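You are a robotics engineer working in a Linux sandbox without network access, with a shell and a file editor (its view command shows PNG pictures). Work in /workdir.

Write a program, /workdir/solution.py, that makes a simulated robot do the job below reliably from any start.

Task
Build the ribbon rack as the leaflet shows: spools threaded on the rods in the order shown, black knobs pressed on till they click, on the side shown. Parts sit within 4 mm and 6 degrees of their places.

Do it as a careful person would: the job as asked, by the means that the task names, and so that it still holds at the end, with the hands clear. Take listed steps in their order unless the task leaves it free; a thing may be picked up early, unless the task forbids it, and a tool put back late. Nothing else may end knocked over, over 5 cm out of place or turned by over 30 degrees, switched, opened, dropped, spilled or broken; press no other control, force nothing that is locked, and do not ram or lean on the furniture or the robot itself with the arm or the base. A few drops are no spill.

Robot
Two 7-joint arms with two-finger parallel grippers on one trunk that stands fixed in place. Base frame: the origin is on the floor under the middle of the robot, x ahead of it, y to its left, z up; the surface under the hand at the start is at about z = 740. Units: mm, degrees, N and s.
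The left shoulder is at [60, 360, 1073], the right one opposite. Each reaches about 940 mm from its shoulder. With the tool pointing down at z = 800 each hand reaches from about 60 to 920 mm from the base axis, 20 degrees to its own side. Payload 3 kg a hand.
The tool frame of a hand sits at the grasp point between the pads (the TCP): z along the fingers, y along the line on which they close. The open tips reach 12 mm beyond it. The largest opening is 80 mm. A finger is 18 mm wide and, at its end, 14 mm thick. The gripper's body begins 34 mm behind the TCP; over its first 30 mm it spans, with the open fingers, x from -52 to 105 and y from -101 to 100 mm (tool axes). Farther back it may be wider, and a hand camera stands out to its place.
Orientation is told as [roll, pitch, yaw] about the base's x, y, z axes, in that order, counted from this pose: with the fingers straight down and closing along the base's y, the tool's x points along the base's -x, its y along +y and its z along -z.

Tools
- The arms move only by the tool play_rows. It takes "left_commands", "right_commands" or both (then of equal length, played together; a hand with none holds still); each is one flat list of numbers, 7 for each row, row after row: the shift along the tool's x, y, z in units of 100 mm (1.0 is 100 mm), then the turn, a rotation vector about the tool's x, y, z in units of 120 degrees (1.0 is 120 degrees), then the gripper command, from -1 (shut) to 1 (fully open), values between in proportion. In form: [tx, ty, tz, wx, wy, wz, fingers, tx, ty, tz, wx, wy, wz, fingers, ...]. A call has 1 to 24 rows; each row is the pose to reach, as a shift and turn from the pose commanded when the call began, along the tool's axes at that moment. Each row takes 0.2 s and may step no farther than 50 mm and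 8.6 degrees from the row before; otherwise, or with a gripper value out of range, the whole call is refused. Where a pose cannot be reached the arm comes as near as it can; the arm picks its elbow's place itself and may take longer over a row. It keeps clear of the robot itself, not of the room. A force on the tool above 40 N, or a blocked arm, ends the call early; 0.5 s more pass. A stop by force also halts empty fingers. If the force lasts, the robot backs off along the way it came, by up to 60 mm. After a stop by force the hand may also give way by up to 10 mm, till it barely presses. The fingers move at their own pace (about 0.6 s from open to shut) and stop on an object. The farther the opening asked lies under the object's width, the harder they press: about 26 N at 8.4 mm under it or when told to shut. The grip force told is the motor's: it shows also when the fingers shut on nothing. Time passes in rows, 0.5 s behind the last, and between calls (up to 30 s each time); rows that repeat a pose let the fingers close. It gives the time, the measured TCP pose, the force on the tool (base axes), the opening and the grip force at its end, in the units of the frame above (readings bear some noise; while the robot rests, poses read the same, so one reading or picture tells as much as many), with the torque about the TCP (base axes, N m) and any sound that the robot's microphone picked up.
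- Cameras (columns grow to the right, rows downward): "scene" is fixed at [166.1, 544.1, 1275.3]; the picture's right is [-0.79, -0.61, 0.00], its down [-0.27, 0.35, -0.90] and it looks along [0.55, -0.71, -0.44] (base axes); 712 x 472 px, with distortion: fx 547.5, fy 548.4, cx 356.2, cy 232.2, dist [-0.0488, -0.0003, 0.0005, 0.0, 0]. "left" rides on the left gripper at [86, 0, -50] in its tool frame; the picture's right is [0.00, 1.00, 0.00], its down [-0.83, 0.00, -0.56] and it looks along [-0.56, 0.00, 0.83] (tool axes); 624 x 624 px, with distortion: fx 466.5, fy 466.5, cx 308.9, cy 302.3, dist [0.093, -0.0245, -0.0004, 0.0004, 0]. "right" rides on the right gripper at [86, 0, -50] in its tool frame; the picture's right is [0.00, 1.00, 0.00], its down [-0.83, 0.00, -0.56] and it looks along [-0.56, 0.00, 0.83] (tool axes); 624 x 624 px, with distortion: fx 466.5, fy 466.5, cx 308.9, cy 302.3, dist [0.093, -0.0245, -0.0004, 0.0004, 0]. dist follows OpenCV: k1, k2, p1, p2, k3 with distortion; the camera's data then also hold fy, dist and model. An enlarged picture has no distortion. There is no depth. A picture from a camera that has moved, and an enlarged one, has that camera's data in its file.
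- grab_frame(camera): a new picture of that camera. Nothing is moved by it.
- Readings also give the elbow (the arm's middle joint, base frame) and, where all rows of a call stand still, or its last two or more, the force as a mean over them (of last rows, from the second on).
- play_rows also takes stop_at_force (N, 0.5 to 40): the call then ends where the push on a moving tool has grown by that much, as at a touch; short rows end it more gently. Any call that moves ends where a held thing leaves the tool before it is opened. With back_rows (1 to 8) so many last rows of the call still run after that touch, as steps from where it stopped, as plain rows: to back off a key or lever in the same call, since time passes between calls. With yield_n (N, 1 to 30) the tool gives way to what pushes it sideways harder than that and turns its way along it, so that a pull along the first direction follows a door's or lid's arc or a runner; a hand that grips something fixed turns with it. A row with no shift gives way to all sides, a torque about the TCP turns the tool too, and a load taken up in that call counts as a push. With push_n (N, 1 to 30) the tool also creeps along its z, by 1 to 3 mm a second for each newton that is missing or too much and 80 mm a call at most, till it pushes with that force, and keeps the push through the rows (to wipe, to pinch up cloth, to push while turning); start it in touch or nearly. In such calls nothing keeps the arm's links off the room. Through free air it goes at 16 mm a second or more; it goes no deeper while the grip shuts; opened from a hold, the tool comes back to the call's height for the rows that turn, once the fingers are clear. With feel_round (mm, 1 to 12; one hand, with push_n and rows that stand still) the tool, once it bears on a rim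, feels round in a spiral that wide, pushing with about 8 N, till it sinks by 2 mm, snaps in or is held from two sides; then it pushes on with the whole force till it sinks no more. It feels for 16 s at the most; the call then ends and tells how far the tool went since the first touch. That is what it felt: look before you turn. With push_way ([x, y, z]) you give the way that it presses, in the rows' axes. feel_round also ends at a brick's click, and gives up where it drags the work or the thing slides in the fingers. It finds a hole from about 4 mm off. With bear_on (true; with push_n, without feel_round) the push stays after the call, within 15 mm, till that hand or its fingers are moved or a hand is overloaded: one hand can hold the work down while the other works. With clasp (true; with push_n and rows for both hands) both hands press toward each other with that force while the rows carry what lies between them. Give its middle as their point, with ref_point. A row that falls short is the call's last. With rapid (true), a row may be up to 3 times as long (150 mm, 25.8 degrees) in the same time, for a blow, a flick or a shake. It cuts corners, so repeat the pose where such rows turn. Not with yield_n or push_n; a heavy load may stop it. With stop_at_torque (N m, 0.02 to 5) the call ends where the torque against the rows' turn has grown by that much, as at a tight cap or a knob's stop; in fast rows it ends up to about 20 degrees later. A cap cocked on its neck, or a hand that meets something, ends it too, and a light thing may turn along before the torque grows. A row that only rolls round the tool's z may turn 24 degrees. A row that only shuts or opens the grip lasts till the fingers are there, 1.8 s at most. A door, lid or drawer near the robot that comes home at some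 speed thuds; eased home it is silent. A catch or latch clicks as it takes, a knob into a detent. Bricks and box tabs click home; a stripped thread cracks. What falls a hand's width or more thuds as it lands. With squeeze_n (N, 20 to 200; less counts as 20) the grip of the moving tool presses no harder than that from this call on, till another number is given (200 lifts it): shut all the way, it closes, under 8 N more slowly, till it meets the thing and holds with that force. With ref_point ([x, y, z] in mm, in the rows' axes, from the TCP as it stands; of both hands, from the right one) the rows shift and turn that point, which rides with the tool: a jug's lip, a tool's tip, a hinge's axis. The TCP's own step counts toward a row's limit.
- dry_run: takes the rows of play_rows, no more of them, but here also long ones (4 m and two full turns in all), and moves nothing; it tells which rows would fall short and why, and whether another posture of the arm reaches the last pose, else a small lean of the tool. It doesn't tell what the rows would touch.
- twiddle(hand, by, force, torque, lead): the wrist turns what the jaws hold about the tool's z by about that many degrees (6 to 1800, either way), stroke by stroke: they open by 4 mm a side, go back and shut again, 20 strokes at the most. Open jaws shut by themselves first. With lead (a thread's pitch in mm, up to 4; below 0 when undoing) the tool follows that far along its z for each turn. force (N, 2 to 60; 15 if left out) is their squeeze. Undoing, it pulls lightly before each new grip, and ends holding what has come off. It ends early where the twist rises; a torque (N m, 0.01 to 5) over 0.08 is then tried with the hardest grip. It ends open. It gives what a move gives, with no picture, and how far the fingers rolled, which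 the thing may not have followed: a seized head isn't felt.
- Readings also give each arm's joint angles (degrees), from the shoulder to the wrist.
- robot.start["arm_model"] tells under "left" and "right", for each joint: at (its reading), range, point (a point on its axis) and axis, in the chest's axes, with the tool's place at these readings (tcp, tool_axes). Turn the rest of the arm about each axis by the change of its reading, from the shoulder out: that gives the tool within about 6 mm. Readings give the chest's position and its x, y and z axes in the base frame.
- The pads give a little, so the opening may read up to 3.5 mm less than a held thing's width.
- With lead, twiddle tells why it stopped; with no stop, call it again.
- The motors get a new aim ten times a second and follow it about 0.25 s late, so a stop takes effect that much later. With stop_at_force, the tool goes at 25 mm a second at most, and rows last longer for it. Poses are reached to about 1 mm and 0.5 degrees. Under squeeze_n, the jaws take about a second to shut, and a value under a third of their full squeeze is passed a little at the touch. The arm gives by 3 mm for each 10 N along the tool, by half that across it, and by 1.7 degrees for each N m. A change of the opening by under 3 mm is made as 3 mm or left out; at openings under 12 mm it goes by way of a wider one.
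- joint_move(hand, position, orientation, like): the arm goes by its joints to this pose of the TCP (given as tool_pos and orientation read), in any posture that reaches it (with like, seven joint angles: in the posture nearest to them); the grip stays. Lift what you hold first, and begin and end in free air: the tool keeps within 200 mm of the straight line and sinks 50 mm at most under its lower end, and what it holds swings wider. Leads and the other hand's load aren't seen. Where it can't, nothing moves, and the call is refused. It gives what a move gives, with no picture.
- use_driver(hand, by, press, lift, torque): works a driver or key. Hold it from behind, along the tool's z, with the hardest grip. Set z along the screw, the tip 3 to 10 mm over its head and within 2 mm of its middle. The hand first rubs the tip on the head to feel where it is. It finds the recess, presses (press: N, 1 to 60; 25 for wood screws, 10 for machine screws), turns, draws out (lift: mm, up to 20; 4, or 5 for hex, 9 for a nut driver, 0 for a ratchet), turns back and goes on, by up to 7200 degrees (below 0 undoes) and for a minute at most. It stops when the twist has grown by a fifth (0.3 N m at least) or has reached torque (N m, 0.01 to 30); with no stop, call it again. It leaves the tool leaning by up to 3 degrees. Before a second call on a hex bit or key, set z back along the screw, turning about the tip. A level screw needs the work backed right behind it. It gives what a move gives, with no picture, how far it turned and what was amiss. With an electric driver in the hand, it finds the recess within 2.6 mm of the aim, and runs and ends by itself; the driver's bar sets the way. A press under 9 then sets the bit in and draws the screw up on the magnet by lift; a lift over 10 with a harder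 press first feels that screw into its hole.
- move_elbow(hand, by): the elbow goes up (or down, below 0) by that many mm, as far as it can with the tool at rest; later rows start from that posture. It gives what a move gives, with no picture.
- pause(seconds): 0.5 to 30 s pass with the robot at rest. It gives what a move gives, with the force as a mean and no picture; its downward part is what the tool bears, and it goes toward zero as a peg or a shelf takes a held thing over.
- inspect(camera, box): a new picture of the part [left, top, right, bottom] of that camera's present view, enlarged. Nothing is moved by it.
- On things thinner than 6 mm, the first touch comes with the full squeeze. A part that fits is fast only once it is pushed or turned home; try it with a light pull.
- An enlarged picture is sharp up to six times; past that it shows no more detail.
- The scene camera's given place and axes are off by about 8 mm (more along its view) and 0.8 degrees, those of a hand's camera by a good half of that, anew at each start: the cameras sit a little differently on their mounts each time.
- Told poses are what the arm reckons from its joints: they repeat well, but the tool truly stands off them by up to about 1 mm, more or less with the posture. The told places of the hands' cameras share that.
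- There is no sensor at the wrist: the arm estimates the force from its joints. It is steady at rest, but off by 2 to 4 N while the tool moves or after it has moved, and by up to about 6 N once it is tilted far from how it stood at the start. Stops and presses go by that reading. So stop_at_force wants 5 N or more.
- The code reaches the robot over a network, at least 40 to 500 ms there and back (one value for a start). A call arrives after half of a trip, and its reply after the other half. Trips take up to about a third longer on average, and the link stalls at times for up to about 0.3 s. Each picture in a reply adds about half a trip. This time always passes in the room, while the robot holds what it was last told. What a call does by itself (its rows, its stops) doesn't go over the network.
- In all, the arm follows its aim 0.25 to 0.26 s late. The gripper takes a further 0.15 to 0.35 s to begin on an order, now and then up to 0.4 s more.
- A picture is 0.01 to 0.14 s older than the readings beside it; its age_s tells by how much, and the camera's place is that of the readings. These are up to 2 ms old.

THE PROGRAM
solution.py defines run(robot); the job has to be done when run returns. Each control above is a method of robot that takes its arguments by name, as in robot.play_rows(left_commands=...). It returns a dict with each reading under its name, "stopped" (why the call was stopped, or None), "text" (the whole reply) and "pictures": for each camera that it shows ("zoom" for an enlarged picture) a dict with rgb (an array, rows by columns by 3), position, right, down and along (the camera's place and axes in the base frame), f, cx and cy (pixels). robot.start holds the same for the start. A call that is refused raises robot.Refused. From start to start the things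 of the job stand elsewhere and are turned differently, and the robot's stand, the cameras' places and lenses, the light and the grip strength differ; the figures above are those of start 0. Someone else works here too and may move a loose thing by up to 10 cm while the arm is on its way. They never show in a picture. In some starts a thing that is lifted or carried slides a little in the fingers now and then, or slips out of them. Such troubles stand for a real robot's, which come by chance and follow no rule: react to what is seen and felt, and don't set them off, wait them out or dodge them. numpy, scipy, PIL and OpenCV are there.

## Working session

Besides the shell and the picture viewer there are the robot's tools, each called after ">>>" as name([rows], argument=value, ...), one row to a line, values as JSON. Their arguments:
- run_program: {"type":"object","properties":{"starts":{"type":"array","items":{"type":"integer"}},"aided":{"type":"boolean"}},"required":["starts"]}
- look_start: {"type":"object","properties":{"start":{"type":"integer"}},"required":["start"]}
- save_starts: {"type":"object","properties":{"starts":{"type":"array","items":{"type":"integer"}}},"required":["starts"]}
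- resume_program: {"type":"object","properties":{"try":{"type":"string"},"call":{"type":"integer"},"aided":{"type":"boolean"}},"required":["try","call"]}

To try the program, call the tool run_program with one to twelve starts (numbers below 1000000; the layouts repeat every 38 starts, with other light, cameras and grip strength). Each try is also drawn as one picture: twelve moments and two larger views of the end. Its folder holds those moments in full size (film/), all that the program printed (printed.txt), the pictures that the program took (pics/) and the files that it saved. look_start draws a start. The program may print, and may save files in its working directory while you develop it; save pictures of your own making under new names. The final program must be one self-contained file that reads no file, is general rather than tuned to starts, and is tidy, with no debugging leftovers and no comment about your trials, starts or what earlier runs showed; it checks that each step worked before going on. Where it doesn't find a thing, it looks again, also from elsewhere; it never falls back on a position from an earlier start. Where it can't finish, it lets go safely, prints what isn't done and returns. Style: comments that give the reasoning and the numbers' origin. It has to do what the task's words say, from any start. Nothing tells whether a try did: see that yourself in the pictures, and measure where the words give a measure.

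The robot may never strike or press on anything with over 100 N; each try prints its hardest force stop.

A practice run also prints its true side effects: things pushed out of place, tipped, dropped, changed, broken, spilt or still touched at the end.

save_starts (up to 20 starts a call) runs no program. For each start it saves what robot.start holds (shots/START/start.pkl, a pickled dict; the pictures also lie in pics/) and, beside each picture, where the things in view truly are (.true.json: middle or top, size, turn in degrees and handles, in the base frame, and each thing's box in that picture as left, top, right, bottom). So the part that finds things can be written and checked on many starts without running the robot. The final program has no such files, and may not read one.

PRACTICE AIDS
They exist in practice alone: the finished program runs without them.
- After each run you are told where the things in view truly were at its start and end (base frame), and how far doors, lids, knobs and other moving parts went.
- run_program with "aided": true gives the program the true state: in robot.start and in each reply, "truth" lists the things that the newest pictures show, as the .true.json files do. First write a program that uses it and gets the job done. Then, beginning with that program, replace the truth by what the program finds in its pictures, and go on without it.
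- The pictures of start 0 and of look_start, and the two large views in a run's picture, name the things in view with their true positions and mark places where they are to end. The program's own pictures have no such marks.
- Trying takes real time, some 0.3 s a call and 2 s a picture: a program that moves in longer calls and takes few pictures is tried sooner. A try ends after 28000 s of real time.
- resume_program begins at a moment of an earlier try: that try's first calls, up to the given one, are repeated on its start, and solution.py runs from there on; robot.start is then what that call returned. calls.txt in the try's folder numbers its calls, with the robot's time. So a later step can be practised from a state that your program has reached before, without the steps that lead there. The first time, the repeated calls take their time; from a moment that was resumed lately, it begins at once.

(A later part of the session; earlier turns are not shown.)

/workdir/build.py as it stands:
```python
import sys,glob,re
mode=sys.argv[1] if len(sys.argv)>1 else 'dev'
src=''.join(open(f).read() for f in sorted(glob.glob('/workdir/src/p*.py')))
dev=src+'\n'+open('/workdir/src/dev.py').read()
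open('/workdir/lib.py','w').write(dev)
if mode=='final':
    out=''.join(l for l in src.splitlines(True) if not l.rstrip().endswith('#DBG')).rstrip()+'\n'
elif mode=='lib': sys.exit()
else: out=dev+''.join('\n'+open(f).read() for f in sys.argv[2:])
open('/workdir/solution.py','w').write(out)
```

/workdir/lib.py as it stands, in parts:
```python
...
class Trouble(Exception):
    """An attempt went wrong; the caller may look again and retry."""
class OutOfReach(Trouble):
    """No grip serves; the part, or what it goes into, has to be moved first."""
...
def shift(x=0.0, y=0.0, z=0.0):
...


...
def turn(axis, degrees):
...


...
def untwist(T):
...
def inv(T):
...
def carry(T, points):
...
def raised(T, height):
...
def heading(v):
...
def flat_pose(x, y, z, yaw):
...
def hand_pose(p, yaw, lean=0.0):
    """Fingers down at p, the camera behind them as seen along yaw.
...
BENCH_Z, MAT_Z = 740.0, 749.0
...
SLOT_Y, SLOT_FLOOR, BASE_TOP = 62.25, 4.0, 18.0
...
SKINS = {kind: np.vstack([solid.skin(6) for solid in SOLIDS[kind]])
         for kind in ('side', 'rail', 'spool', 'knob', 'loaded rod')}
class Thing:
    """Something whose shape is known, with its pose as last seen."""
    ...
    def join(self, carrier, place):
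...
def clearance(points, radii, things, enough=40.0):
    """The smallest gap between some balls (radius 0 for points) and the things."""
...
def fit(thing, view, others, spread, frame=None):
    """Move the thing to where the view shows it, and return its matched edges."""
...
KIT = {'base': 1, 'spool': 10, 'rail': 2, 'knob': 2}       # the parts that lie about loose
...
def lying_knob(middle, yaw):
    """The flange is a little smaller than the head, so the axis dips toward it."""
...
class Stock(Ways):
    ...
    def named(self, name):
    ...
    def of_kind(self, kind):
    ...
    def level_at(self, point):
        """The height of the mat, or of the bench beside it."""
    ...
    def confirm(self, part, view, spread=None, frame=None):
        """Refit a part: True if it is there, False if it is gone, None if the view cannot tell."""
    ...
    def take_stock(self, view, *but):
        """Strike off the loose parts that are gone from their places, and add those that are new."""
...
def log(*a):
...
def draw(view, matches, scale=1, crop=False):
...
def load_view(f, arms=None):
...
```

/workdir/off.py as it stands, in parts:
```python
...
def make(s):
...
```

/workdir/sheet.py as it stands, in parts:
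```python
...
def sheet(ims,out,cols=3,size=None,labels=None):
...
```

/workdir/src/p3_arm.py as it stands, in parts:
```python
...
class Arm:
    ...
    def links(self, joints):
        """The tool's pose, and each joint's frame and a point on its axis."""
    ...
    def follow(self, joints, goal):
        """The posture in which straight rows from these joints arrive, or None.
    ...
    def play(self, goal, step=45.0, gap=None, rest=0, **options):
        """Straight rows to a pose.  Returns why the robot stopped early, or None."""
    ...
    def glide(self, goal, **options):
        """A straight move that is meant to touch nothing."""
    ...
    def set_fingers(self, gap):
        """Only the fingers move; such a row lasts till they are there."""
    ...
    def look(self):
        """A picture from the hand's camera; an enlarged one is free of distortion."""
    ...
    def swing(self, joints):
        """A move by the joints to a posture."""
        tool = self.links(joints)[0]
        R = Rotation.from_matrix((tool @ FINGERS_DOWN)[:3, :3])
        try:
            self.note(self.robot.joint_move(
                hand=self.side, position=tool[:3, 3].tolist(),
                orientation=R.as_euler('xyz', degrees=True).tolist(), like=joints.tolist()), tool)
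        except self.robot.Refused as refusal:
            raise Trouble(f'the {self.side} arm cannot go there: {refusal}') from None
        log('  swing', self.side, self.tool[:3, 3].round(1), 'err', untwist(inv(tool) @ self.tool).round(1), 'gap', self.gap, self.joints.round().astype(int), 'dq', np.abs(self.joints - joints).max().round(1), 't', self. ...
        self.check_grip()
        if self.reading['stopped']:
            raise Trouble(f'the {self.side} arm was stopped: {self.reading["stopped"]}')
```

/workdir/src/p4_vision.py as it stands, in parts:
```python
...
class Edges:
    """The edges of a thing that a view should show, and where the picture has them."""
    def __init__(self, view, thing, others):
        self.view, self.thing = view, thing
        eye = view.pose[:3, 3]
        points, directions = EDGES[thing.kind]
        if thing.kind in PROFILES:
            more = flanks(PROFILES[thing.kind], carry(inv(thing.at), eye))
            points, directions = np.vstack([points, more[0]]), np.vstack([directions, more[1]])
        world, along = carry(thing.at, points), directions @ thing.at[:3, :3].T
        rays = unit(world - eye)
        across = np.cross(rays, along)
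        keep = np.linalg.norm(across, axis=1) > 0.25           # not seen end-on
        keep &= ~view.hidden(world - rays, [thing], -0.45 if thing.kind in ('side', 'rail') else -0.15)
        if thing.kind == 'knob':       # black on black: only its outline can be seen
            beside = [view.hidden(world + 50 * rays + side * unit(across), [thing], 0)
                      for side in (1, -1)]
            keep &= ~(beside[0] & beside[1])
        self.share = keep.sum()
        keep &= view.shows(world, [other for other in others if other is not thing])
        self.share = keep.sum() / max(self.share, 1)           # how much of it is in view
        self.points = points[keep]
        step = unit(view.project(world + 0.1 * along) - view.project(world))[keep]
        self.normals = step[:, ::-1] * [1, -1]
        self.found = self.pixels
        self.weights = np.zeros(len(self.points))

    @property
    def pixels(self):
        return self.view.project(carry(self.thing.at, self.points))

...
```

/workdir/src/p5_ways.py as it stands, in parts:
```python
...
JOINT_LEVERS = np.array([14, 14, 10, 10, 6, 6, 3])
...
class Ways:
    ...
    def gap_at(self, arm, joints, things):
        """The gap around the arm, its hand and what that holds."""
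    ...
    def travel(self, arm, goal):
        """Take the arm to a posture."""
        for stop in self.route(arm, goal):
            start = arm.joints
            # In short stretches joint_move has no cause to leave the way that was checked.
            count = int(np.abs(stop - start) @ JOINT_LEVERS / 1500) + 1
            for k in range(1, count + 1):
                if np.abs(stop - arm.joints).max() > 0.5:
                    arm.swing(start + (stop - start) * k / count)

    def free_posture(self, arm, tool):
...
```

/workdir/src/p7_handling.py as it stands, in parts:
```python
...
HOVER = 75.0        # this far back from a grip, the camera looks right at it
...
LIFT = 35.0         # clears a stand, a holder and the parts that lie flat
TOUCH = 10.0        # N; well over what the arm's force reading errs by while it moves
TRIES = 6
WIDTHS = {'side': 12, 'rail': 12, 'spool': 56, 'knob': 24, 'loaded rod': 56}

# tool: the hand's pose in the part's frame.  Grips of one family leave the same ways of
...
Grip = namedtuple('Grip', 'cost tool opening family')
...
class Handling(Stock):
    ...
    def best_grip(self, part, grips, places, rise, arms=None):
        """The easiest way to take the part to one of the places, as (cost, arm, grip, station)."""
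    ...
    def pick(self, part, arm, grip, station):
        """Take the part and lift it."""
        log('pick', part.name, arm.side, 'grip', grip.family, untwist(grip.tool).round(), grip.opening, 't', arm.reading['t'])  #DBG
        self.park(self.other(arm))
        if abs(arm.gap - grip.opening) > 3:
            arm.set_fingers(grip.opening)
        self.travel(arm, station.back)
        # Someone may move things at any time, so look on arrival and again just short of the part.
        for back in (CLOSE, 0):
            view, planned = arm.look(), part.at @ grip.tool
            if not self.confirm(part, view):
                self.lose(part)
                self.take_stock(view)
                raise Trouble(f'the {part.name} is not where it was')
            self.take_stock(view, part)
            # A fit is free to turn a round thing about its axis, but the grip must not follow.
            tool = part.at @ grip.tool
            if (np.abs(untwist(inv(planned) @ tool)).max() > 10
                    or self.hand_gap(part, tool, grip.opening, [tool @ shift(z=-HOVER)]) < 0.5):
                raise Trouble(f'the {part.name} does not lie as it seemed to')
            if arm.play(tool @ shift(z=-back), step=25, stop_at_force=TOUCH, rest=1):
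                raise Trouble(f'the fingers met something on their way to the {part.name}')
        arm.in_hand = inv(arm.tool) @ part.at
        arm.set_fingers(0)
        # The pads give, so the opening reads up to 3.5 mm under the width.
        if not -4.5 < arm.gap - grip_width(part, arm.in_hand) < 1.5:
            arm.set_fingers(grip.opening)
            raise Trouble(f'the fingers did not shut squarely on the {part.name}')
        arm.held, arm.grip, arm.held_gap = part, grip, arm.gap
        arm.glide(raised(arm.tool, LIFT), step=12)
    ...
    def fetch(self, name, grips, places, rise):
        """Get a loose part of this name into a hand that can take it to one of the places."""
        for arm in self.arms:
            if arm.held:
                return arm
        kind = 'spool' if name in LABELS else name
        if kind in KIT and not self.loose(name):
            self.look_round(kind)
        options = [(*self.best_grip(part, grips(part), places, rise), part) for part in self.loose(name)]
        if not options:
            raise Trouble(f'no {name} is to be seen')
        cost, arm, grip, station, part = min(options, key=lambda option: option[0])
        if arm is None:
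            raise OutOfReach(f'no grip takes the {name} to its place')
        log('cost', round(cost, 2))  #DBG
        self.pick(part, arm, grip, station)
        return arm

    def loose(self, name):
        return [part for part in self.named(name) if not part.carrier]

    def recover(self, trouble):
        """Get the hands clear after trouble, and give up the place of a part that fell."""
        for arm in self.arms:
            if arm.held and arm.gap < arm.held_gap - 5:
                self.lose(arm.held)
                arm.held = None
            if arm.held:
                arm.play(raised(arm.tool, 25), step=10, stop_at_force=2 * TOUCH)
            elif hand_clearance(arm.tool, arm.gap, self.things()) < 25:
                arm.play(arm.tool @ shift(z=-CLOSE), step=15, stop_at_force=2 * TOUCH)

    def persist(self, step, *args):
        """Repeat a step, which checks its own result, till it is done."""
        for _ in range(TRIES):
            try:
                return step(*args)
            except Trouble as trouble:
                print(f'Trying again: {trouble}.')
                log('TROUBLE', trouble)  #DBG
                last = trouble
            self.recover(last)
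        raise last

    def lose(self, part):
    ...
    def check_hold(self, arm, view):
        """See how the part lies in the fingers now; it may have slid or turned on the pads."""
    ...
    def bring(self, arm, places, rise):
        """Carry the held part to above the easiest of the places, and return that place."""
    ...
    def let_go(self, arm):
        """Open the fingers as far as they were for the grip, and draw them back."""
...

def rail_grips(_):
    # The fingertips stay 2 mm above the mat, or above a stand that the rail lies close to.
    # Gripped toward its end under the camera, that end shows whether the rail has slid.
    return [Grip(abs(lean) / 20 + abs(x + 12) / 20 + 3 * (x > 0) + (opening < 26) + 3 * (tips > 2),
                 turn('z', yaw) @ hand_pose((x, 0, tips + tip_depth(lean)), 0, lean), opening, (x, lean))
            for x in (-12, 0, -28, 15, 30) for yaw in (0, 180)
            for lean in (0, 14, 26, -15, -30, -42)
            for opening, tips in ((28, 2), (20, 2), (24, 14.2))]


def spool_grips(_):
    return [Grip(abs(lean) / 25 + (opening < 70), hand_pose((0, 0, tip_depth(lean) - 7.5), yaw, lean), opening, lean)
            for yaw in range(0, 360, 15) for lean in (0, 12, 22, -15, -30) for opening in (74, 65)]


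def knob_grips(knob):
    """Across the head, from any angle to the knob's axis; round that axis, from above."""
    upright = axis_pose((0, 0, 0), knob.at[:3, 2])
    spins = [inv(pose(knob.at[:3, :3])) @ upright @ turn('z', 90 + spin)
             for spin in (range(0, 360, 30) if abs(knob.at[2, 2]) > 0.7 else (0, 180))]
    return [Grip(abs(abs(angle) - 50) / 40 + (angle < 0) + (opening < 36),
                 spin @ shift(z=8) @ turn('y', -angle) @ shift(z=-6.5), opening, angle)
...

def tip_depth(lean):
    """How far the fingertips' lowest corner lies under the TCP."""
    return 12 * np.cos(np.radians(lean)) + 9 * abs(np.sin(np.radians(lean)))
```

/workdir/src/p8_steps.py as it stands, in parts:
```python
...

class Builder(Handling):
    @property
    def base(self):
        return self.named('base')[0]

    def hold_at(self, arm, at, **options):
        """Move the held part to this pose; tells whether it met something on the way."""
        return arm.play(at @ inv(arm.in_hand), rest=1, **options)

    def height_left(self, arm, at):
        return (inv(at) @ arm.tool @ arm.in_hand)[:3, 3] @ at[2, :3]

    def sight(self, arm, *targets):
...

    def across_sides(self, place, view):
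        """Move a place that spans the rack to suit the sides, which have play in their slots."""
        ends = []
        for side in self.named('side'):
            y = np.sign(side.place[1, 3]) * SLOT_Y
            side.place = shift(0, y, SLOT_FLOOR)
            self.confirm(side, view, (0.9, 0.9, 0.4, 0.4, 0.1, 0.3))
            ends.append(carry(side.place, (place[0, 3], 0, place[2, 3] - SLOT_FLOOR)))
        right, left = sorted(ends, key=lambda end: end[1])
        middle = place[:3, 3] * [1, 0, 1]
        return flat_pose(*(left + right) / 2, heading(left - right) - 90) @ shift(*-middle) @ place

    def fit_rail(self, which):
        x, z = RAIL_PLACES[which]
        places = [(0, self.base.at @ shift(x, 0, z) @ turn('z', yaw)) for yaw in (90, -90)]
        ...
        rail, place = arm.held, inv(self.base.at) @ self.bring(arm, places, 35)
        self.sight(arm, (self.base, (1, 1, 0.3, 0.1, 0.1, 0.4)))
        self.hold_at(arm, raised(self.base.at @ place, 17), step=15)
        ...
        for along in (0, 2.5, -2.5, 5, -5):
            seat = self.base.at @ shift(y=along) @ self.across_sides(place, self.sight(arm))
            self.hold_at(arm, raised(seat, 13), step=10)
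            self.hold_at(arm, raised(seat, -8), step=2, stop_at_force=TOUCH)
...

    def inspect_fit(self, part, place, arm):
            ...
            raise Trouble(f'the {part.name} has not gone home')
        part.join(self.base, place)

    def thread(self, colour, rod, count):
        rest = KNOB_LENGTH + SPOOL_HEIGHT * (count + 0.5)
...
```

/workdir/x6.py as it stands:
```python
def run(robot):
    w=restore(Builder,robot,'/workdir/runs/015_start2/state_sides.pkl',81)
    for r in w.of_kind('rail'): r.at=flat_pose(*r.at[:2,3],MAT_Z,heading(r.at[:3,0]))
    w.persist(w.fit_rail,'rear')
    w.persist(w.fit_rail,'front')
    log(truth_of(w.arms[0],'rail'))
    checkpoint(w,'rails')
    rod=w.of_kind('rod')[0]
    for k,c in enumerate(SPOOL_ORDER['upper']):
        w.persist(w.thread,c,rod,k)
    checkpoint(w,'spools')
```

```bash
cd /workdir && python3 - <<'E'
p='src/p3_arm.py'; s=open(p).read()
s=s.replace('''        """A move by the joints to a posture."""''','''        """A move by the joints to a posture.  Tells whether the robot took it on."""''')
s=s.replace('''        except self.robot.Refused as refusal:
            raise Trouble(f'the {self.side} arm cannot go there: {refusal}') from None
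''','''        except self.robot.Refused:
            log('  swing REFUSED', self.side, joints.round())  #DBG
            return False
''')
s=s.replace('''            raise Trouble(f'the {self.side} arm was stopped: {self.reading["stopped"]}')
''','''            raise Trouble(f'the {self.side} arm was stopped: {self.reading["stopped"]}')
        return True
''')
open(p,'w').write(s)

p='src/p5_ways.py'; s=open(p).read()
s=s.replace('''                if np.abs(stop - arm.joints).max() > 0.5:
                    arm.swing(start + (stop - start) * k / count)
''','''                joints = start + (stop - start) * k / count
                if np.abs(joints - arm.joints).max() > 0.5 and not arm.swing(joints):
                    self.creep(arm, joints)

    def creep(self, arm, goal):
        """Trace a way by straight rows; joint_move refuses some ends near the edge of reach."""
        start, things = arm.joints, self.things()
        count = int(np.abs(goal - start) @ JOINT_LEVERS / 250) + 1
        for k in range(1, count + 1):
            tool = arm.links(start + (goal - start) * k / count)[0]
            joints = arm.follow(arm.joints, tool)
            if joints is None or self.gap_at(arm, joints, things) < 2:
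                raise Trouble(f'the {arm.side} arm finds no way on')
            arm.glide(tool, step=25)

    def get_clear(self, arm):
        """Draw the hand back, or lift what it holds, if it is close to something."""
        things = self.things()
        best, way = min(self.gap_at(arm, arm.joints, things), 12), None
        for length in (15, 30, 50, 75):
            lifted = raised(arm.tool, length)
            for goal in [lifted] if arm.held else [arm.tool @ shift(z=-length), lifted]:
                joints = arm.follow(arm.joints, goal)
                gap = -np.inf if joints is None else min(self.gap_at(arm, joints, things), 12)
                if gap > best:
                    best, way = gap, goal
        if way is not None:
            arm.play(way, step=15, stop_at_force=20)
''')
open(p,'w').write(s)

p='src/p7_handling.py'; s=open(p).read()
s=s.replace('''                raise Trouble(f'the fingers met something on their way to the {part.name}')''','''                arm.glide(tool @ shift(z=-HOVER))
                raise Trouble(f'the fingers met something on their way to the {part.name}')''')
s=s.replace('''            arm.set_fingers(grip.opening)
            raise Trouble(f'the fingers did not''','''            arm.set_fingers(grip.opening)
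            arm.glide(tool @ shift(z=-HOVER), step=15)
            raise Trouble(f'the fingers did not''')
a=s.index("            if arm.held:\n                arm.play(raised(arm.tool, 25)"); b=s.index("    def persist(")
s=s[:a]+"            self.get_clear(arm)\n\n"+s[b:]
s=s.replace("def recover(self, trouble):","def recover(self):").replace("self.recover(last)","self.recover()")
a=s.index("        options = [(*self.best_grip"); b=s.index("    def loose(")
s=s[:a]+'''        for last in (False, False, True):
            options = [(*self.best_grip(part, grips(part), places, rise), part)
                       for part in self.loose(name)]
            if not options:
                raise Trouble(f'no {name} is to be seen')
            options.sort(key=lambda option: option[0])
            cost, arm, grip, station, part = options[0]
            log('costs', [round(o[0], 2) for o in options])  #DBG

            def worth(other):
                return self.best_grip(other, grips(other), places, rise)[0]

            # An awkward grip is a risk too, so lay the part better first if that helps much.
            if last or cost < AWKWARD or kind not in KIT or not any(
                    self.move_aside(option[-1], worth, cost - 3) for option in options):
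                break
        if arm is None:
            raise OutOfReach(f'no grip takes the {name} to its place')
        self.pick(part, arm, grip, station)
        return arm

    def free_places(self, part, keep_out=()):
        """Where the part could lie on the mat, as (cost, pose), roomy places first."""
        around = [thing for thing in self.things(part) if thing.kind not in ('mat', 'bench')]
        skin, places = SKINS[part.kind][::3], []
        for x, y in itertools.product(range(-205, 60, 26), range(-338, 339, 26)):
            p = carry(self.mat.at, (x, y, 0))
            if clearance(p[None] + [0, 0, 10], 0, [*around, *keep_out]) < 25:
                continue
            for yaw in {'spool': (0,), 'rail': range(0, 180, 30), 'knob': range(0, 360, 45)}[part.kind]:
                at = (lying_knob(p + [0, 0, 11.7], yaw) if part.kind == 'knob'
                      else flat_pose(*p, yaw) @ shift(z=10 * (part.kind == 'spool')))
                points = carry(at, skin)
                gap = clearance(points, 0, [*around, *keep_out], 50)
                if gap > 10 and all(self.level_at(points[i]) == MAT_Z for i in
                                    (*points[:, :2].argmin(0), *points[:, :2].argmax(0))):
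                    places.append((4 * (1 - gap / 50) + np.linalg.norm(p - part.middle) / 300, at))
        return sorted(places, key=lambda place: place[0])

    def move_aside(self, part, worth=None, limit=np.inf, keep_out=()):
        """Lay the part down elsewhere, if that brings its worth (a cost) under the limit."""
        before, places = part.at, []
        for cost, at in self.free_places(part, keep_out)[:60]:
            part.at = at
            later = worth(part) if worth else 0
            if later < limit:
                places.append((cost + later, at))
            if len(places) == 12:
                break
        part.at = before
        cost, arm, grip, station = self.best_grip(part, GRIPS[part.kind](part), places, LIFT)
        log('aside', part.name, len(places), round(cost, 2))  #DBG
        if arm is None:
            return False
        self.pick(part, arm, grip, station)
        self.put_down(arm, places)
        return True

    def put_down(self, arm, places):
        part, at = arm.held, self.bring(arm, places, LIFT)
        view = arm.look()
        self.check_hold(arm, view)
        self.take_stock(view)
        if not self.station(arm, part, at, arm.grip._replace(tool=inv(arm.in_hand)), LIFT):
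            raise Trouble(f'the place for the {part.name} is no longer free')
        self.hold_at(arm, raised(at, 10), step=15, stop_at_force=TOUCH)
        self.hold_at(arm, raised(at, -1.5), step=3, stop_at_force=TOUCH)
        self.let_go(arm)
        if not self.confirm(part, arm.look()):
            self.lose(part)

    def hold_at(self, arm, at, **options):
        """Move the held part to this pose; tells whether it met something on the way."""
        return arm.play(at @ inv(arm.in_hand), rest=1, **options)

'''+s[b:]
s=s.replace("TRIES = 6\n","TRIES = 6\nAWKWARD = 7.5       # a grip's cost; plain ones cost under 4, those at the edge of reach up to 7\n")
s=s.replace('''def tip_depth(lean):''','''GRIPS = {'side': side_grips, 'rail': rail_grips, 'spool': spool_grips, 'knob': knob_grips,
         'loaded rod': rod_grips}


def tip_depth(lean):''')
open(p,'w').write(s)
p='src/p8_steps.py'; s=open(p).read()
a=s.index('    def hold_at('); b=s.index('    def height_left(')
s=s[:a]+s[b:]
open(p,'w').write(s)
E
python3 build.py dev x6.py
```

```text
(no output)
```

>>> resume_program(try="015_start2", call=81, aided=true)

```text
start 2: the program crashed; ended at 313 s after 81 calls; force stops 0; side effects: none; picture: runs/020_start2/film.png
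truly, at the start (base frame, mm): ribbon rack base middle [765.0, -43.0, 758.0], turned -89.0 degrees; notched rack side middle [788.0, 95.0, 811.0], turned -89.0 degrees; cross rail middle [793.0, 147.0, 759.0], turned -1.0 degrees; ribbon rod middle [609.0, 65.0, 822.0], turned -89.0 degrees; small red ribbon spool middle [760.0, -301.0, 759.0], turned -89.0 degrees; small orange ribbon spool middle [715.0, 222.0, 759.0], turned 9.0 degrees; small yellow ribbon spool middle [633.0, -276.0, 759.0], turned 94.0 degrees; small green ribbon spool middle [610.0, 184.0, 759.0], turned 49.0 degrees; small teal ribbon spool middle [854.0, -300.0, 759.0], turned -89.0 degrees; notched rack side middle [792.0, -181.0, 811.0], turned -89.0 degrees; cross rail middle [797.0, -233.0, 759.0], turned 3.0 degrees; ribbon rod middle [611.0, -155.0, 822.0], turned -89.0 degrees; small blue ribbon spool middle [848.0, 216.0, 759.0], turned -89.0 degrees; small purple ribbon spool middle [650.0, -360.0, 759.0], turned 175.0 degrees; small pink ribbon spool middle [620.0, 286.0, 759.0], turned 92.0 degrees; small white ribbon spool middle [738.0, -389.0, 759.0], turned 124.0 degrees
truly, at the end (base frame, mm): ribbon rack base middle [740.0, -43.0, 758.0], turned -89.0 degrees; notched rack side middle [740.0, 19.0, 815.0], turned -89.0 degrees; cross rail middle [817.0, -42.0, 874.0], turned -89.0 degrees; ribbon rod middle [609.0, 65.0, 822.0], turned -89.0 degrees; small red ribbon spool middle [760.0, -301.0, 759.0], turned -89.0 degrees; small orange ribbon spool middle [715.0, 222.0, 759.0], turned 9.0 degrees; small yellow ribbon spool middle [633.0, -276.0, 759.0], turned 94.0 degrees; small green ribbon spool middle [610.0, 184.0, 759.0], turned 49.0 degrees; small teal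 ribbon spool middle [854.0, -300.0, 759.0], turned -89.0 degrees; notched rack side middle [742.0, -106.0, 815.0], turned -89.0 degrees; cross rail middle [712.0, -210.0, 759.0], turned 3.0 degrees; ribbon rod middle [611.0, -155.0, 822.0], turned -89.0 degrees; small blue ribbon spool middle [848.0, 216.0, 759.0], turned -89.0 degrees; small purple ribbon spool middle [650.0, -360.0, 759.0], turned 175.0 degrees; small pink ribbon spool middle [620.0, 286.0, 759.0], turned 92.0 degrees; small white ribbon spool middle [738.0, -389.0, 759.0], turned 124.0 degrees
Trying again: the rail is not where it was.
Trying again: the rail is not where it was.
Trying again: the rail has not gone home.
Trying again: no grip takes the rail to its place.
Trying again: no grip takes the rail to its place.
Trying again: no grip takes the rail to its place.
Trying again: no grip takes the rail to its place.
Trying again: no grip takes the rail to its place.
Trying again: no grip takes the rail to its place.
Traceback (most recent call last):
  File "solution.py", line 1839, in run
    w.persist(w.fit_rail,'front')
    ~~~~~~~~~^^^^^^^^^^^^^^^^^^^^
  File "solution.py", line 1533, in persist
    raise last
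  File "solution.py", line 1527, in persist
    return step(*args)
  File "solution.py", line 1683, in fit_rail
    arm = self.fetch('rail', rail_grips, places, 35)
  File "solution.py", line 1454, in fetch
    raise OutOfReach(f'no grip takes the {name} to its place')
<run_path>.OutOfReach: no grip takes the rail to its place
```

```bash
cd /workdir && cat > lg.sh <<'E'
#!/bin/bash
# lg.sh NNN [from] [to]
grep -vE "ratio|rows|swing (left|right)|fingers|  view|confirm (red|teal|blue|white|yellow|purple|pink|green|orange|black)|spot" runs/$1*/log.txt | sed -E 's/ +/ /g; s/support/s/; s/share/sh/' | cut -c1-${W:-150} | sed -n "${2:-1},${3:-200}p"
E
chmod +x lg.sh; ./lg.sh 020 8 70
```

```text
pick rail right grip (-12, 14) [-12. 0. 28. 0. 166. 0.] 24 t 143.3
 confirm rail s 0.71 sh 0.91 False moved [-4.6 6.7 -0.1 0.2 0. -0. ] at [ 727.3 -209.2 759. ]
 found rail [ 710.9 -210. 759. ] 2.7
TROUBLE the rail is not where it was
costs [np.float64(9.67), inf]
aside rail 2 inf
aside rail 9 inf
pick rail left grip (0, -42) [ 0. 0. 29. 168. -0. 65.] 24 t 101.2
 confirm rail s 0.97 sh 1.0 True moved [-0.5 -0.1 -0.2 -0. 0. -0. ] at [792.6 147.2 758.8]
 confirm rail s 0.99 sh 0.81 True moved [-0.4 0.2 0.1 0. -0. -0.2] at [792.2 147.4 759. ]
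 hold rail s 0.89 sh 0.48 moved [-0.02 -0.65 -0.02 0.14 0. -0.16]
 swing REFUSED left [ 14. 65. 18. 40. 25. 63. 102.]
 hold rail s 0.86 sh 0.46 moved [-0.33 0.51 -0.29 -0. -0. 0.15]
 confirm base s 0.62 sh 0.24 True moved [ 0.1 -1.2 -0.5 -0.1 0. -0.1] at [739.5 -44.3 758. ]
 hold rail s 0.9 sh 0.47 moved [ 0.15 0.01 0.13 0.02 -0. 0.03]
 confirm side s 0.64 sh 0.16 True moved [-1.4 2. 0.2 0.8 0. -0.2] at [737. 19. 815.6]
 confirm side s 0.73 sh 0.68 True moved [ 1.3 0.5 -0.1 -0.2 0. 0.1] at [ 741.9 -105.8 815.3]
RAIL left 0 4.423555402929734
 hold rail s 0.76 sh 0.48 moved [0.87 0.01 0.78 0.07 0. 0.01]
 confirm side s 0.69 sh 0.14 True moved [-1.4 1.8 0.2 0.6 0. -0.2] at [737. 19.1 815.7]
 confirm side s 0.78 sh 0.66 True moved [ 1.4 1. -0.1 0.1 0. 0.1] at [ 741.9 -105.6 815.3]
RAIL left 2.5 5.7918916434433445
 hold rail s 0.88 sh 0.47 moved [-0.77 0.1 -0.69 -0.56 -0. 0.5 ]
 confirm side s 0.74 sh 0.16 True moved [-1.2 1.7 0.1 0.8 0. -0.2] at [737.2 18.8 815.6]
 confirm side s 0.72 sh 0.67 True moved [ 1.3 0.9 -0.1 -0. 0. 0. ] at [ 741.8 -105.5 815.3]
RAIL left -2.5 8.918475259829659
 hold rail s 0.83 sh 0.47 moved [-1.46 -0.17 -1.3 0.24 0. -0.27]
 confirm side s 0.72 sh 0.12 True moved [-1.2 1.6 0.2 0.5 0. -0.2] at [737.2 19. 815.7]
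 confirm side s 0.81 sh 0.66 True moved [ 1.4 1. -0.1 0. 0. 0. ] at [ 741.9 -105.6 815.3]
RAIL left 5 5.693664476501343
 hold rail s 0.87 sh 0.47 moved [ 1.47 0.14 1.31 -0.25 -0. 0.22]
 confirm side s 0.79 sh 0.16 True moved [-1.3 1.5 0.1 0.8 0. -0.2] at [737.1 18.6 815.6]
 confirm side s 0.79 sh 0.68 True moved [ 1.8 0.9 -0.2 0. 0. 0.1] at [ 742.3 -105.6 815.3]
RAIL left -5 5.743384921833479
 confirm base s 0.88 sh 0.19 True moved [ 0.1 1.3 -0. -0. 0. 0.1] at [739.6 -43. 757.9]
 confirm rail s 0.91 sh 0.95 True moved [ 0.7 0.4 -0.1 1.8 0.2 -0.2] at [816.3 -48. 879.5]
FIT rail [6.4 1. 5.6 2. 0.4 0.8]
TROUBLE the rail has not gone home
costs [np.float64(2.77), inf]
pick rail right grip (-12, 26) [ 12. -0. 17. -175. 0. 40.] 28 t 196.3
 confirm rail s 0.92 sh 1.0 True moved [-1.1 -0.4 0.1 -1. 0.5 -0.3] at [816.1 -47. 879.7]
 confirm rail s 0.91 sh 1.0 True moved [ 1. 0.4 0. -1. -0.8 -0.4] at [816.7 -47.9 879.7]
 hold rail s 0.81 sh 1.0 moved [-0.06 -0.03 0.04 0.08 -0.01 -0.06]
 hold rail s 0.82 sh 1.0 moved [-0.01 0.06 0.01 0.01 -0. -0.07]
 confirm base s 1.0 sh 0.04 True moved [ 0. 1.6 0.1 0. -0. -0.8] at [739.5 -41.4 758. ]
 hold rail s 0.75 sh 1.0 moved [ 0. -0. -0. -0.03 0. 0.01]
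 confirm side s 0.51 sh 0.18 False moved [ 1.3 0.1 -0.3 -0.1 0. 0. ] at [739.8 19.5 815.1]
 confirm side s 0.65 sh 0.15 True moved [ 0.8 -0.6 -0.4 0.2 0.1 -0.1] at [ 741.6 -106.1 815.1]
RAIL left 0 -0.05972924157118669
 confirm base s 0.78 sh 0.22 True moved [ 0.5 -1.1 0.1 0. 0. 0.2] at [740.1 -44.1 758. ]
 confirm rail s 0.94 sh 0.94 True moved [-0.6 0.6 0. 2.4 0.2 -0.2] at [817.1 -41.8 873.7]
FIT rail [-0.7 1.5 -0.3 2.5 0.2 -0.2]
costs [inf]
aside rail 12 inf
TROUBLE no grip takes the rail to its place
costs [inf]
aside rail 12 inf
TROUBLE no grip takes the rail to its place
costs [inf]
aside rail 12 inf
TROUBLE no grip takes the rail to its place
costs [inf]
aside rail 12 inf
```

```bash
cd /workdir && grep -B3 -m1 "RAIL left 0 4" -n runs/020_start2/log.txt | cut -c1-150; grep -n "view v" runs/020_start2/log.txt | cut -c1-30 | tr '\n' ' '; cat > q1.py <<'E'
from lib import *
from sheet import sheet
import sys
ims=[]
B=flat_pose(740,-43.2,749,1)
for k in sys.argv[1:]:
    v=load_view(f'runs/020_start2/v{k}.pkl'); rail=Thing('rail',v.tool@v.raw['held'][2]); es=[]
    S=[Thing('side',B@shift(0,y,4)) for y in (SLOT_Y,-SLOT_Y)]
    for s in S:
        e=fit(s,v,[rail]+S,(0.9, 0.9, 0.4, 0.4, 0.1, 0.3)); es.append(e); print(untwist(inv(B)@s.at))
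    ims.append(draw(v,es))
sheet(ims,'v/a.png',2)
E
python3 build.py lib; python3 q1.py 007 018
```

```text
75-   confirm side support 0.73 share 0.68 True moved [ 1.3  0.5 -0.1 -0.2  0.   0.1] at [ 741.9 -105.8  815.3]
76-  rows left [815.3 -43.2 906.1] err [ 0.2  0.2  0.7 -0.2 -0.1  0.3] F [0.6 2.2 2.3] gap 11.1 [14 70 18 42 26 56 98]  
77-  rows left [815.7 -43.4 897.9] err [ 8.9 -0.2 -8.7 -0.2 -0.1  0.3] F [0.7 1.4 3.7] gap 11.1 [14 71 18 41 26 56 98] {'stop_at_force': 10.0} {'stopp
78:RAIL left 0 4.423555402929734
6:  view v001 call 85 seen-aim 22:  view v002 call 89 seen-ai 44:  view v003 call 96 seen-ai 49:  view v004 call 98 seen-ai 56:  view v005 call 102 seen-a 68:  view v006 call 113 seen-a 72:  view v007 call 115 seen-a 80:  view v008 call 119 seen-a 88:  view v009 call 123 seen-a 96:  view v010 call 127 seen-a 104:  view v011 call 131 seen- 115:  view v012 call 138 seen- 128:  view v013 call 145 seen- 135:  view v014 call 147 seen- 142:  view v015 call 151 seen- 145:  view v016 call 153 seen- 149:  view v017 call 155 seen- 160:  view v018 call 162 seen- [-0.03 63.17  4.03  0.28  0.   -0.12]
[  0.8  -62.8    3.87  -0.15   0.02   0.07]Traceback (most recent call last):
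  File "/workdir/q1.py", line 7, in <module>
    v=load_view(f'runs/020_start2/v{k}.pkl'); rail=Thing('rail',v.tool@v.raw['held'][2]); es=[]
                                                                       ~~~~~~~~~~~~~^^^
TypeError: 'NoneType' object is not subscriptable
```

View /workdir/v/a.png

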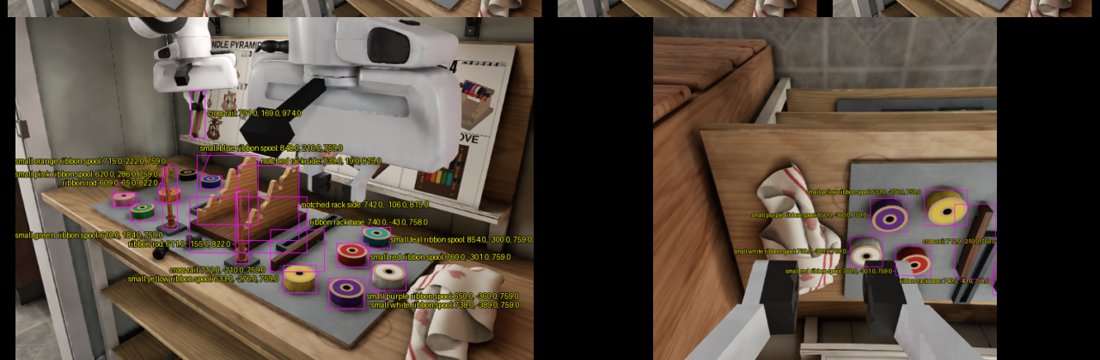

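```bash
cd /workdir && python3 q1.py 007 017
```

```text
[-0.03 63.17  4.03  0.28  0.   -0.12]
[  0.8  -62.8    3.87  -0.15   0.02   0.07]
[ 1.02 62.33  3.68 -0.04  0.03  0.02]
[  0.4  -62.68   3.59   0.19   0.05  -0.09]
```

View /workdir/v/a.png

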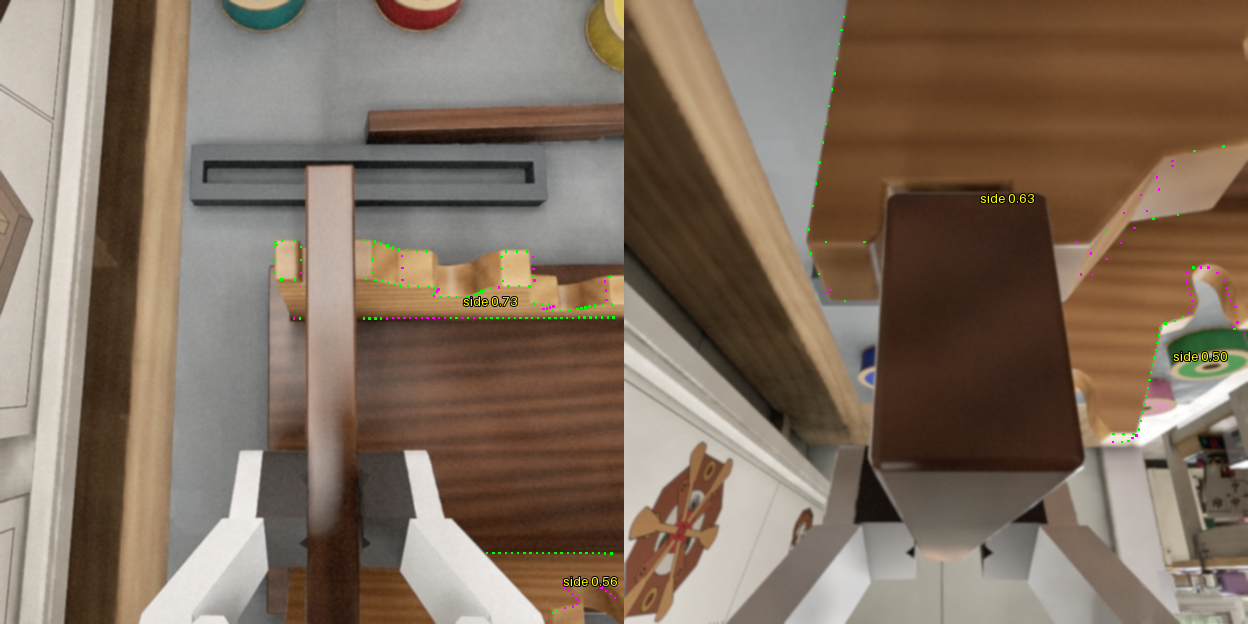

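```bash
cd /workdir && python3 - <<'E'
p='src/p4_vision.py'; s=open(p).read()
s=s.replace('''        self.normals = step[:, ::-1] * [1, -1]
''','''        self.normals = step[:, ::-1] * [1, -1]
        for rider in others:           # what is built on the base helps to place it
            if rider.carrier is thing and thing.kind == 'base':
                more = Edges(view, rider, others)
                self.points = np.vstack([self.points, carry(rider.place, more.points)])
                self.normals = np.vstack([self.normals, more.normals])
''')
open(p,'w').write(s)
p='src/p7_handling.py'; s=open(p).read()
a=s.index('def rail_grips'); b=s.index('def spool_grips')
s=s[:a]+'''def rail_grips(_):
    """Best taken toward its end under the camera, which then shows whether it has slid.

    The fingertips stay 2 mm above the mat.  The other grips only serve to get a rail out of
    a tight place: by its top edge beside a stand, near an end, or with the hand keeled over.
    """
    grips = []
    for x, lean, keel, (opening, tips) in itertools.product(
            (-12, 0, -28, 15, 30, -50, 50, -68, 68), (0, 14, 26, -15, -30, -42), (0, 12, -12),
            ((28, 2), (20, 2), (24, 14.2))):
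        makeshift = (tips > 2) + (keel != 0) + (abs(x) > 30)
        cost = abs(lean) / 20 + abs(x + 12) / 20 + 3 * (x > 0) + (opening < 26) + AWKWARD * makeshift
        height = tips + tip_depth(lean) + abs(keel) / 12 * (1.5 + opening / 10)
        if not (keel and lean not in (0, -30)):
            grips += [Grip(cost, turn('z', yaw) @ shift(z=height) @ turn('x', keel)
                           @ hand_pose((x, 0, 0), 0, lean), opening, (x, lean, keel, yaw * abs(keel)))
                      for yaw in (0, 180)]
    return grips


'''+s[b:]
open(p,'w').write(s)
p='src/p8_steps.py'; s=open(p).read()
a=s.index('    def across_sides('); b=s.index('    def fit_rail(')
s=s[:a]+'''    def across_sides(self, place):
        """Move a place that spans the rack to suit the sides, which have play in their slots."""
        x, _, z = place[:3, 3]
        right, left = sorted((carry(side.place, (x, 0, z - SLOT_FLOOR)) for side in self.named('side')),
                             key=lambda end: end[1])
        middle = (left + right) / 2
        return flat_pose(*middle[:2], 0, heading(left - right) - 90) @ shift(x=-x) @ place

'''+s[b:]
s=s.replace("            seat = self.base.at @ shift(y=along) @ self.across_sides(place, self.sight(arm))\n","            self.sight(arm, (self.base, NUDGED))\n            seat = self.base.at @ shift(y=along) @ self.across_sides(place)\n")
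s=s.replace("self.sight(arm, (self.base, (1, 1, 0.3, 0.1, 0.1, 0.4)))","self.sight(arm, (self.base, NUDGED))")
s=s.replace("        part.join(self.base, place)\n\n    def thread","        part.join(self.base, inv(self.base.at) @ part.at)\n\n    def thread")
s=s.replace("class Builder(Handling):","# How far the rack may stand from where it was last seen, after being worked on.\nNUDGED = (1, 1, 0.4, 0.05, 0.05, 0.3)\n\n\nclass Builder(Handling):")
open(p,'w').write(s)
E
python3 build.py lib; cat > f2.py <<'E'
import sys,time
from off import *
rng=np.random.default_rng(int(sys.argv[1])); bad=0;n=0
for s in rng.permutation(38)[:14]:
    w=make(s); M=w.mat.at; B0=inv(M)@w.base.at; turned=abs(heading(B0[:3,0]))>45
    for side,y in zip(w.of_kind('side'),(SLOT_Y,-SLOT_Y)): side.join(w.base,shift(0,y,4))
    w.base.at=M@flat_pose(-49,0,0,-90 if turned else 0)
    for r in w.of_kind('rail'):
        at=r.at
        for k in range(3):
            while True:
                a=rng.uniform(0,6.3); r.at=shift(*(rng.uniform(30,100)*np.array([np.cos(a),np.sin(a)])))@at
                if clearance(carry(r.at,SKINS['rail']),0,[t for t in w.things(r) if t.kind not in('mat','bench')])>3 and (inv(M)@r.at)[0,3]<60: break
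            t=time.time(); got=None; ng=0
            for g in sorted(rail_grips(r),key=lambda g:g.cost):
                if any(w.station(a,r,r.at,g,LIFT) for a in w.arms): got=g; break
            n+=1; bad+=got is None
            if got is None or got.cost>7: print(s,(inv(M)@r.at)[:2,3].round(),got and (got.family,got.opening),round(time.time()-t,1))
        r.at=at
print(bad,n,len(rail_grips(0)))
E
(python3 f2.py 1 > /tmp/a.txt & python3 f2.py 2 > /tmp/b.txt; wait); cat /tmp/a.txt /tmp/b.txt | awk 'NR%1==0' | grep -E "None|^[0-9]+ [0-9]+ [0-9]+$"; cat /tmp/a.txt /tmp/b.txt | grep -v None | head -14; cat /tmp/a.txt /tmp/b.txt | wc -l
```

```text
22 [  56. -108.] None 1.4
6 [-64.  97.] None 2.1
7 [  52. -108.] None 1.6
17 [   0. -108.] None 1.7
15 [ -4. 102.] None 1.8
3 [ 34. 102.] None 1.4
28 [ -5. 107.] None 1.7
19 [-16. 101.] None 1.5
19 [ -4. -98.] None 1.7
20 [ -6. 108.] None 1.7
20 [-19. 101.] None 1.7
11 84 540
33 [  55. -107.] None 1.4
33 [ 36. -96.] None 1.4
22 [-25. 103.] None 1.7
7 [ -26. -108.] None 2.0
34 [ -57. -102.] None 1.9
28 [-27. 108.] None 1.9
6 [-11. -97.] None 1.9
6 [ 33. -99.] None 1.6
23 [  55. -109.] None 1.3
9 84 540
26 [-43. 177.] ((-12, 0, 0, 0), 24) 0.5
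26 [ -19. -172.] ((-12, 0, 0, 0), 24) 0.4
26 [  52. -190.] ((-68, 14, 0, 0), 28) 0.6
22 [-47. 167.] ((-12, 0, 12, 2160), 24) 1.0
22 [ -34. -221.] ((-50, 0, 0, 0), 28) 0.5
22 [  47. -180.] ((-12, 0, 0, 0), 24) 0.5
0 [  37. -175.] ((-12, 0, 0, 0), 24) 0.4
6 [-157.  168.] ((-12, 14, 0, 0), 24) 0.8
7 [-30. 172.] ((-12, 26, 0, 0), 24) 0.6
15 [ 47. 171.] ((-12, 0, -12, 0), 24) 1.2
3 [-55. 178.] ((-12, 0, 0, 0), 24) 0.5
3 [ -37. -174.] ((0, 14, 0, 0), 24) 0.7
3 [  -5. -179.] ((-12, 0, 0, 0), 24) 0.6
3 [  -5. -180.] ((-12, 0, 0, 0), 24) 0.7
63
```

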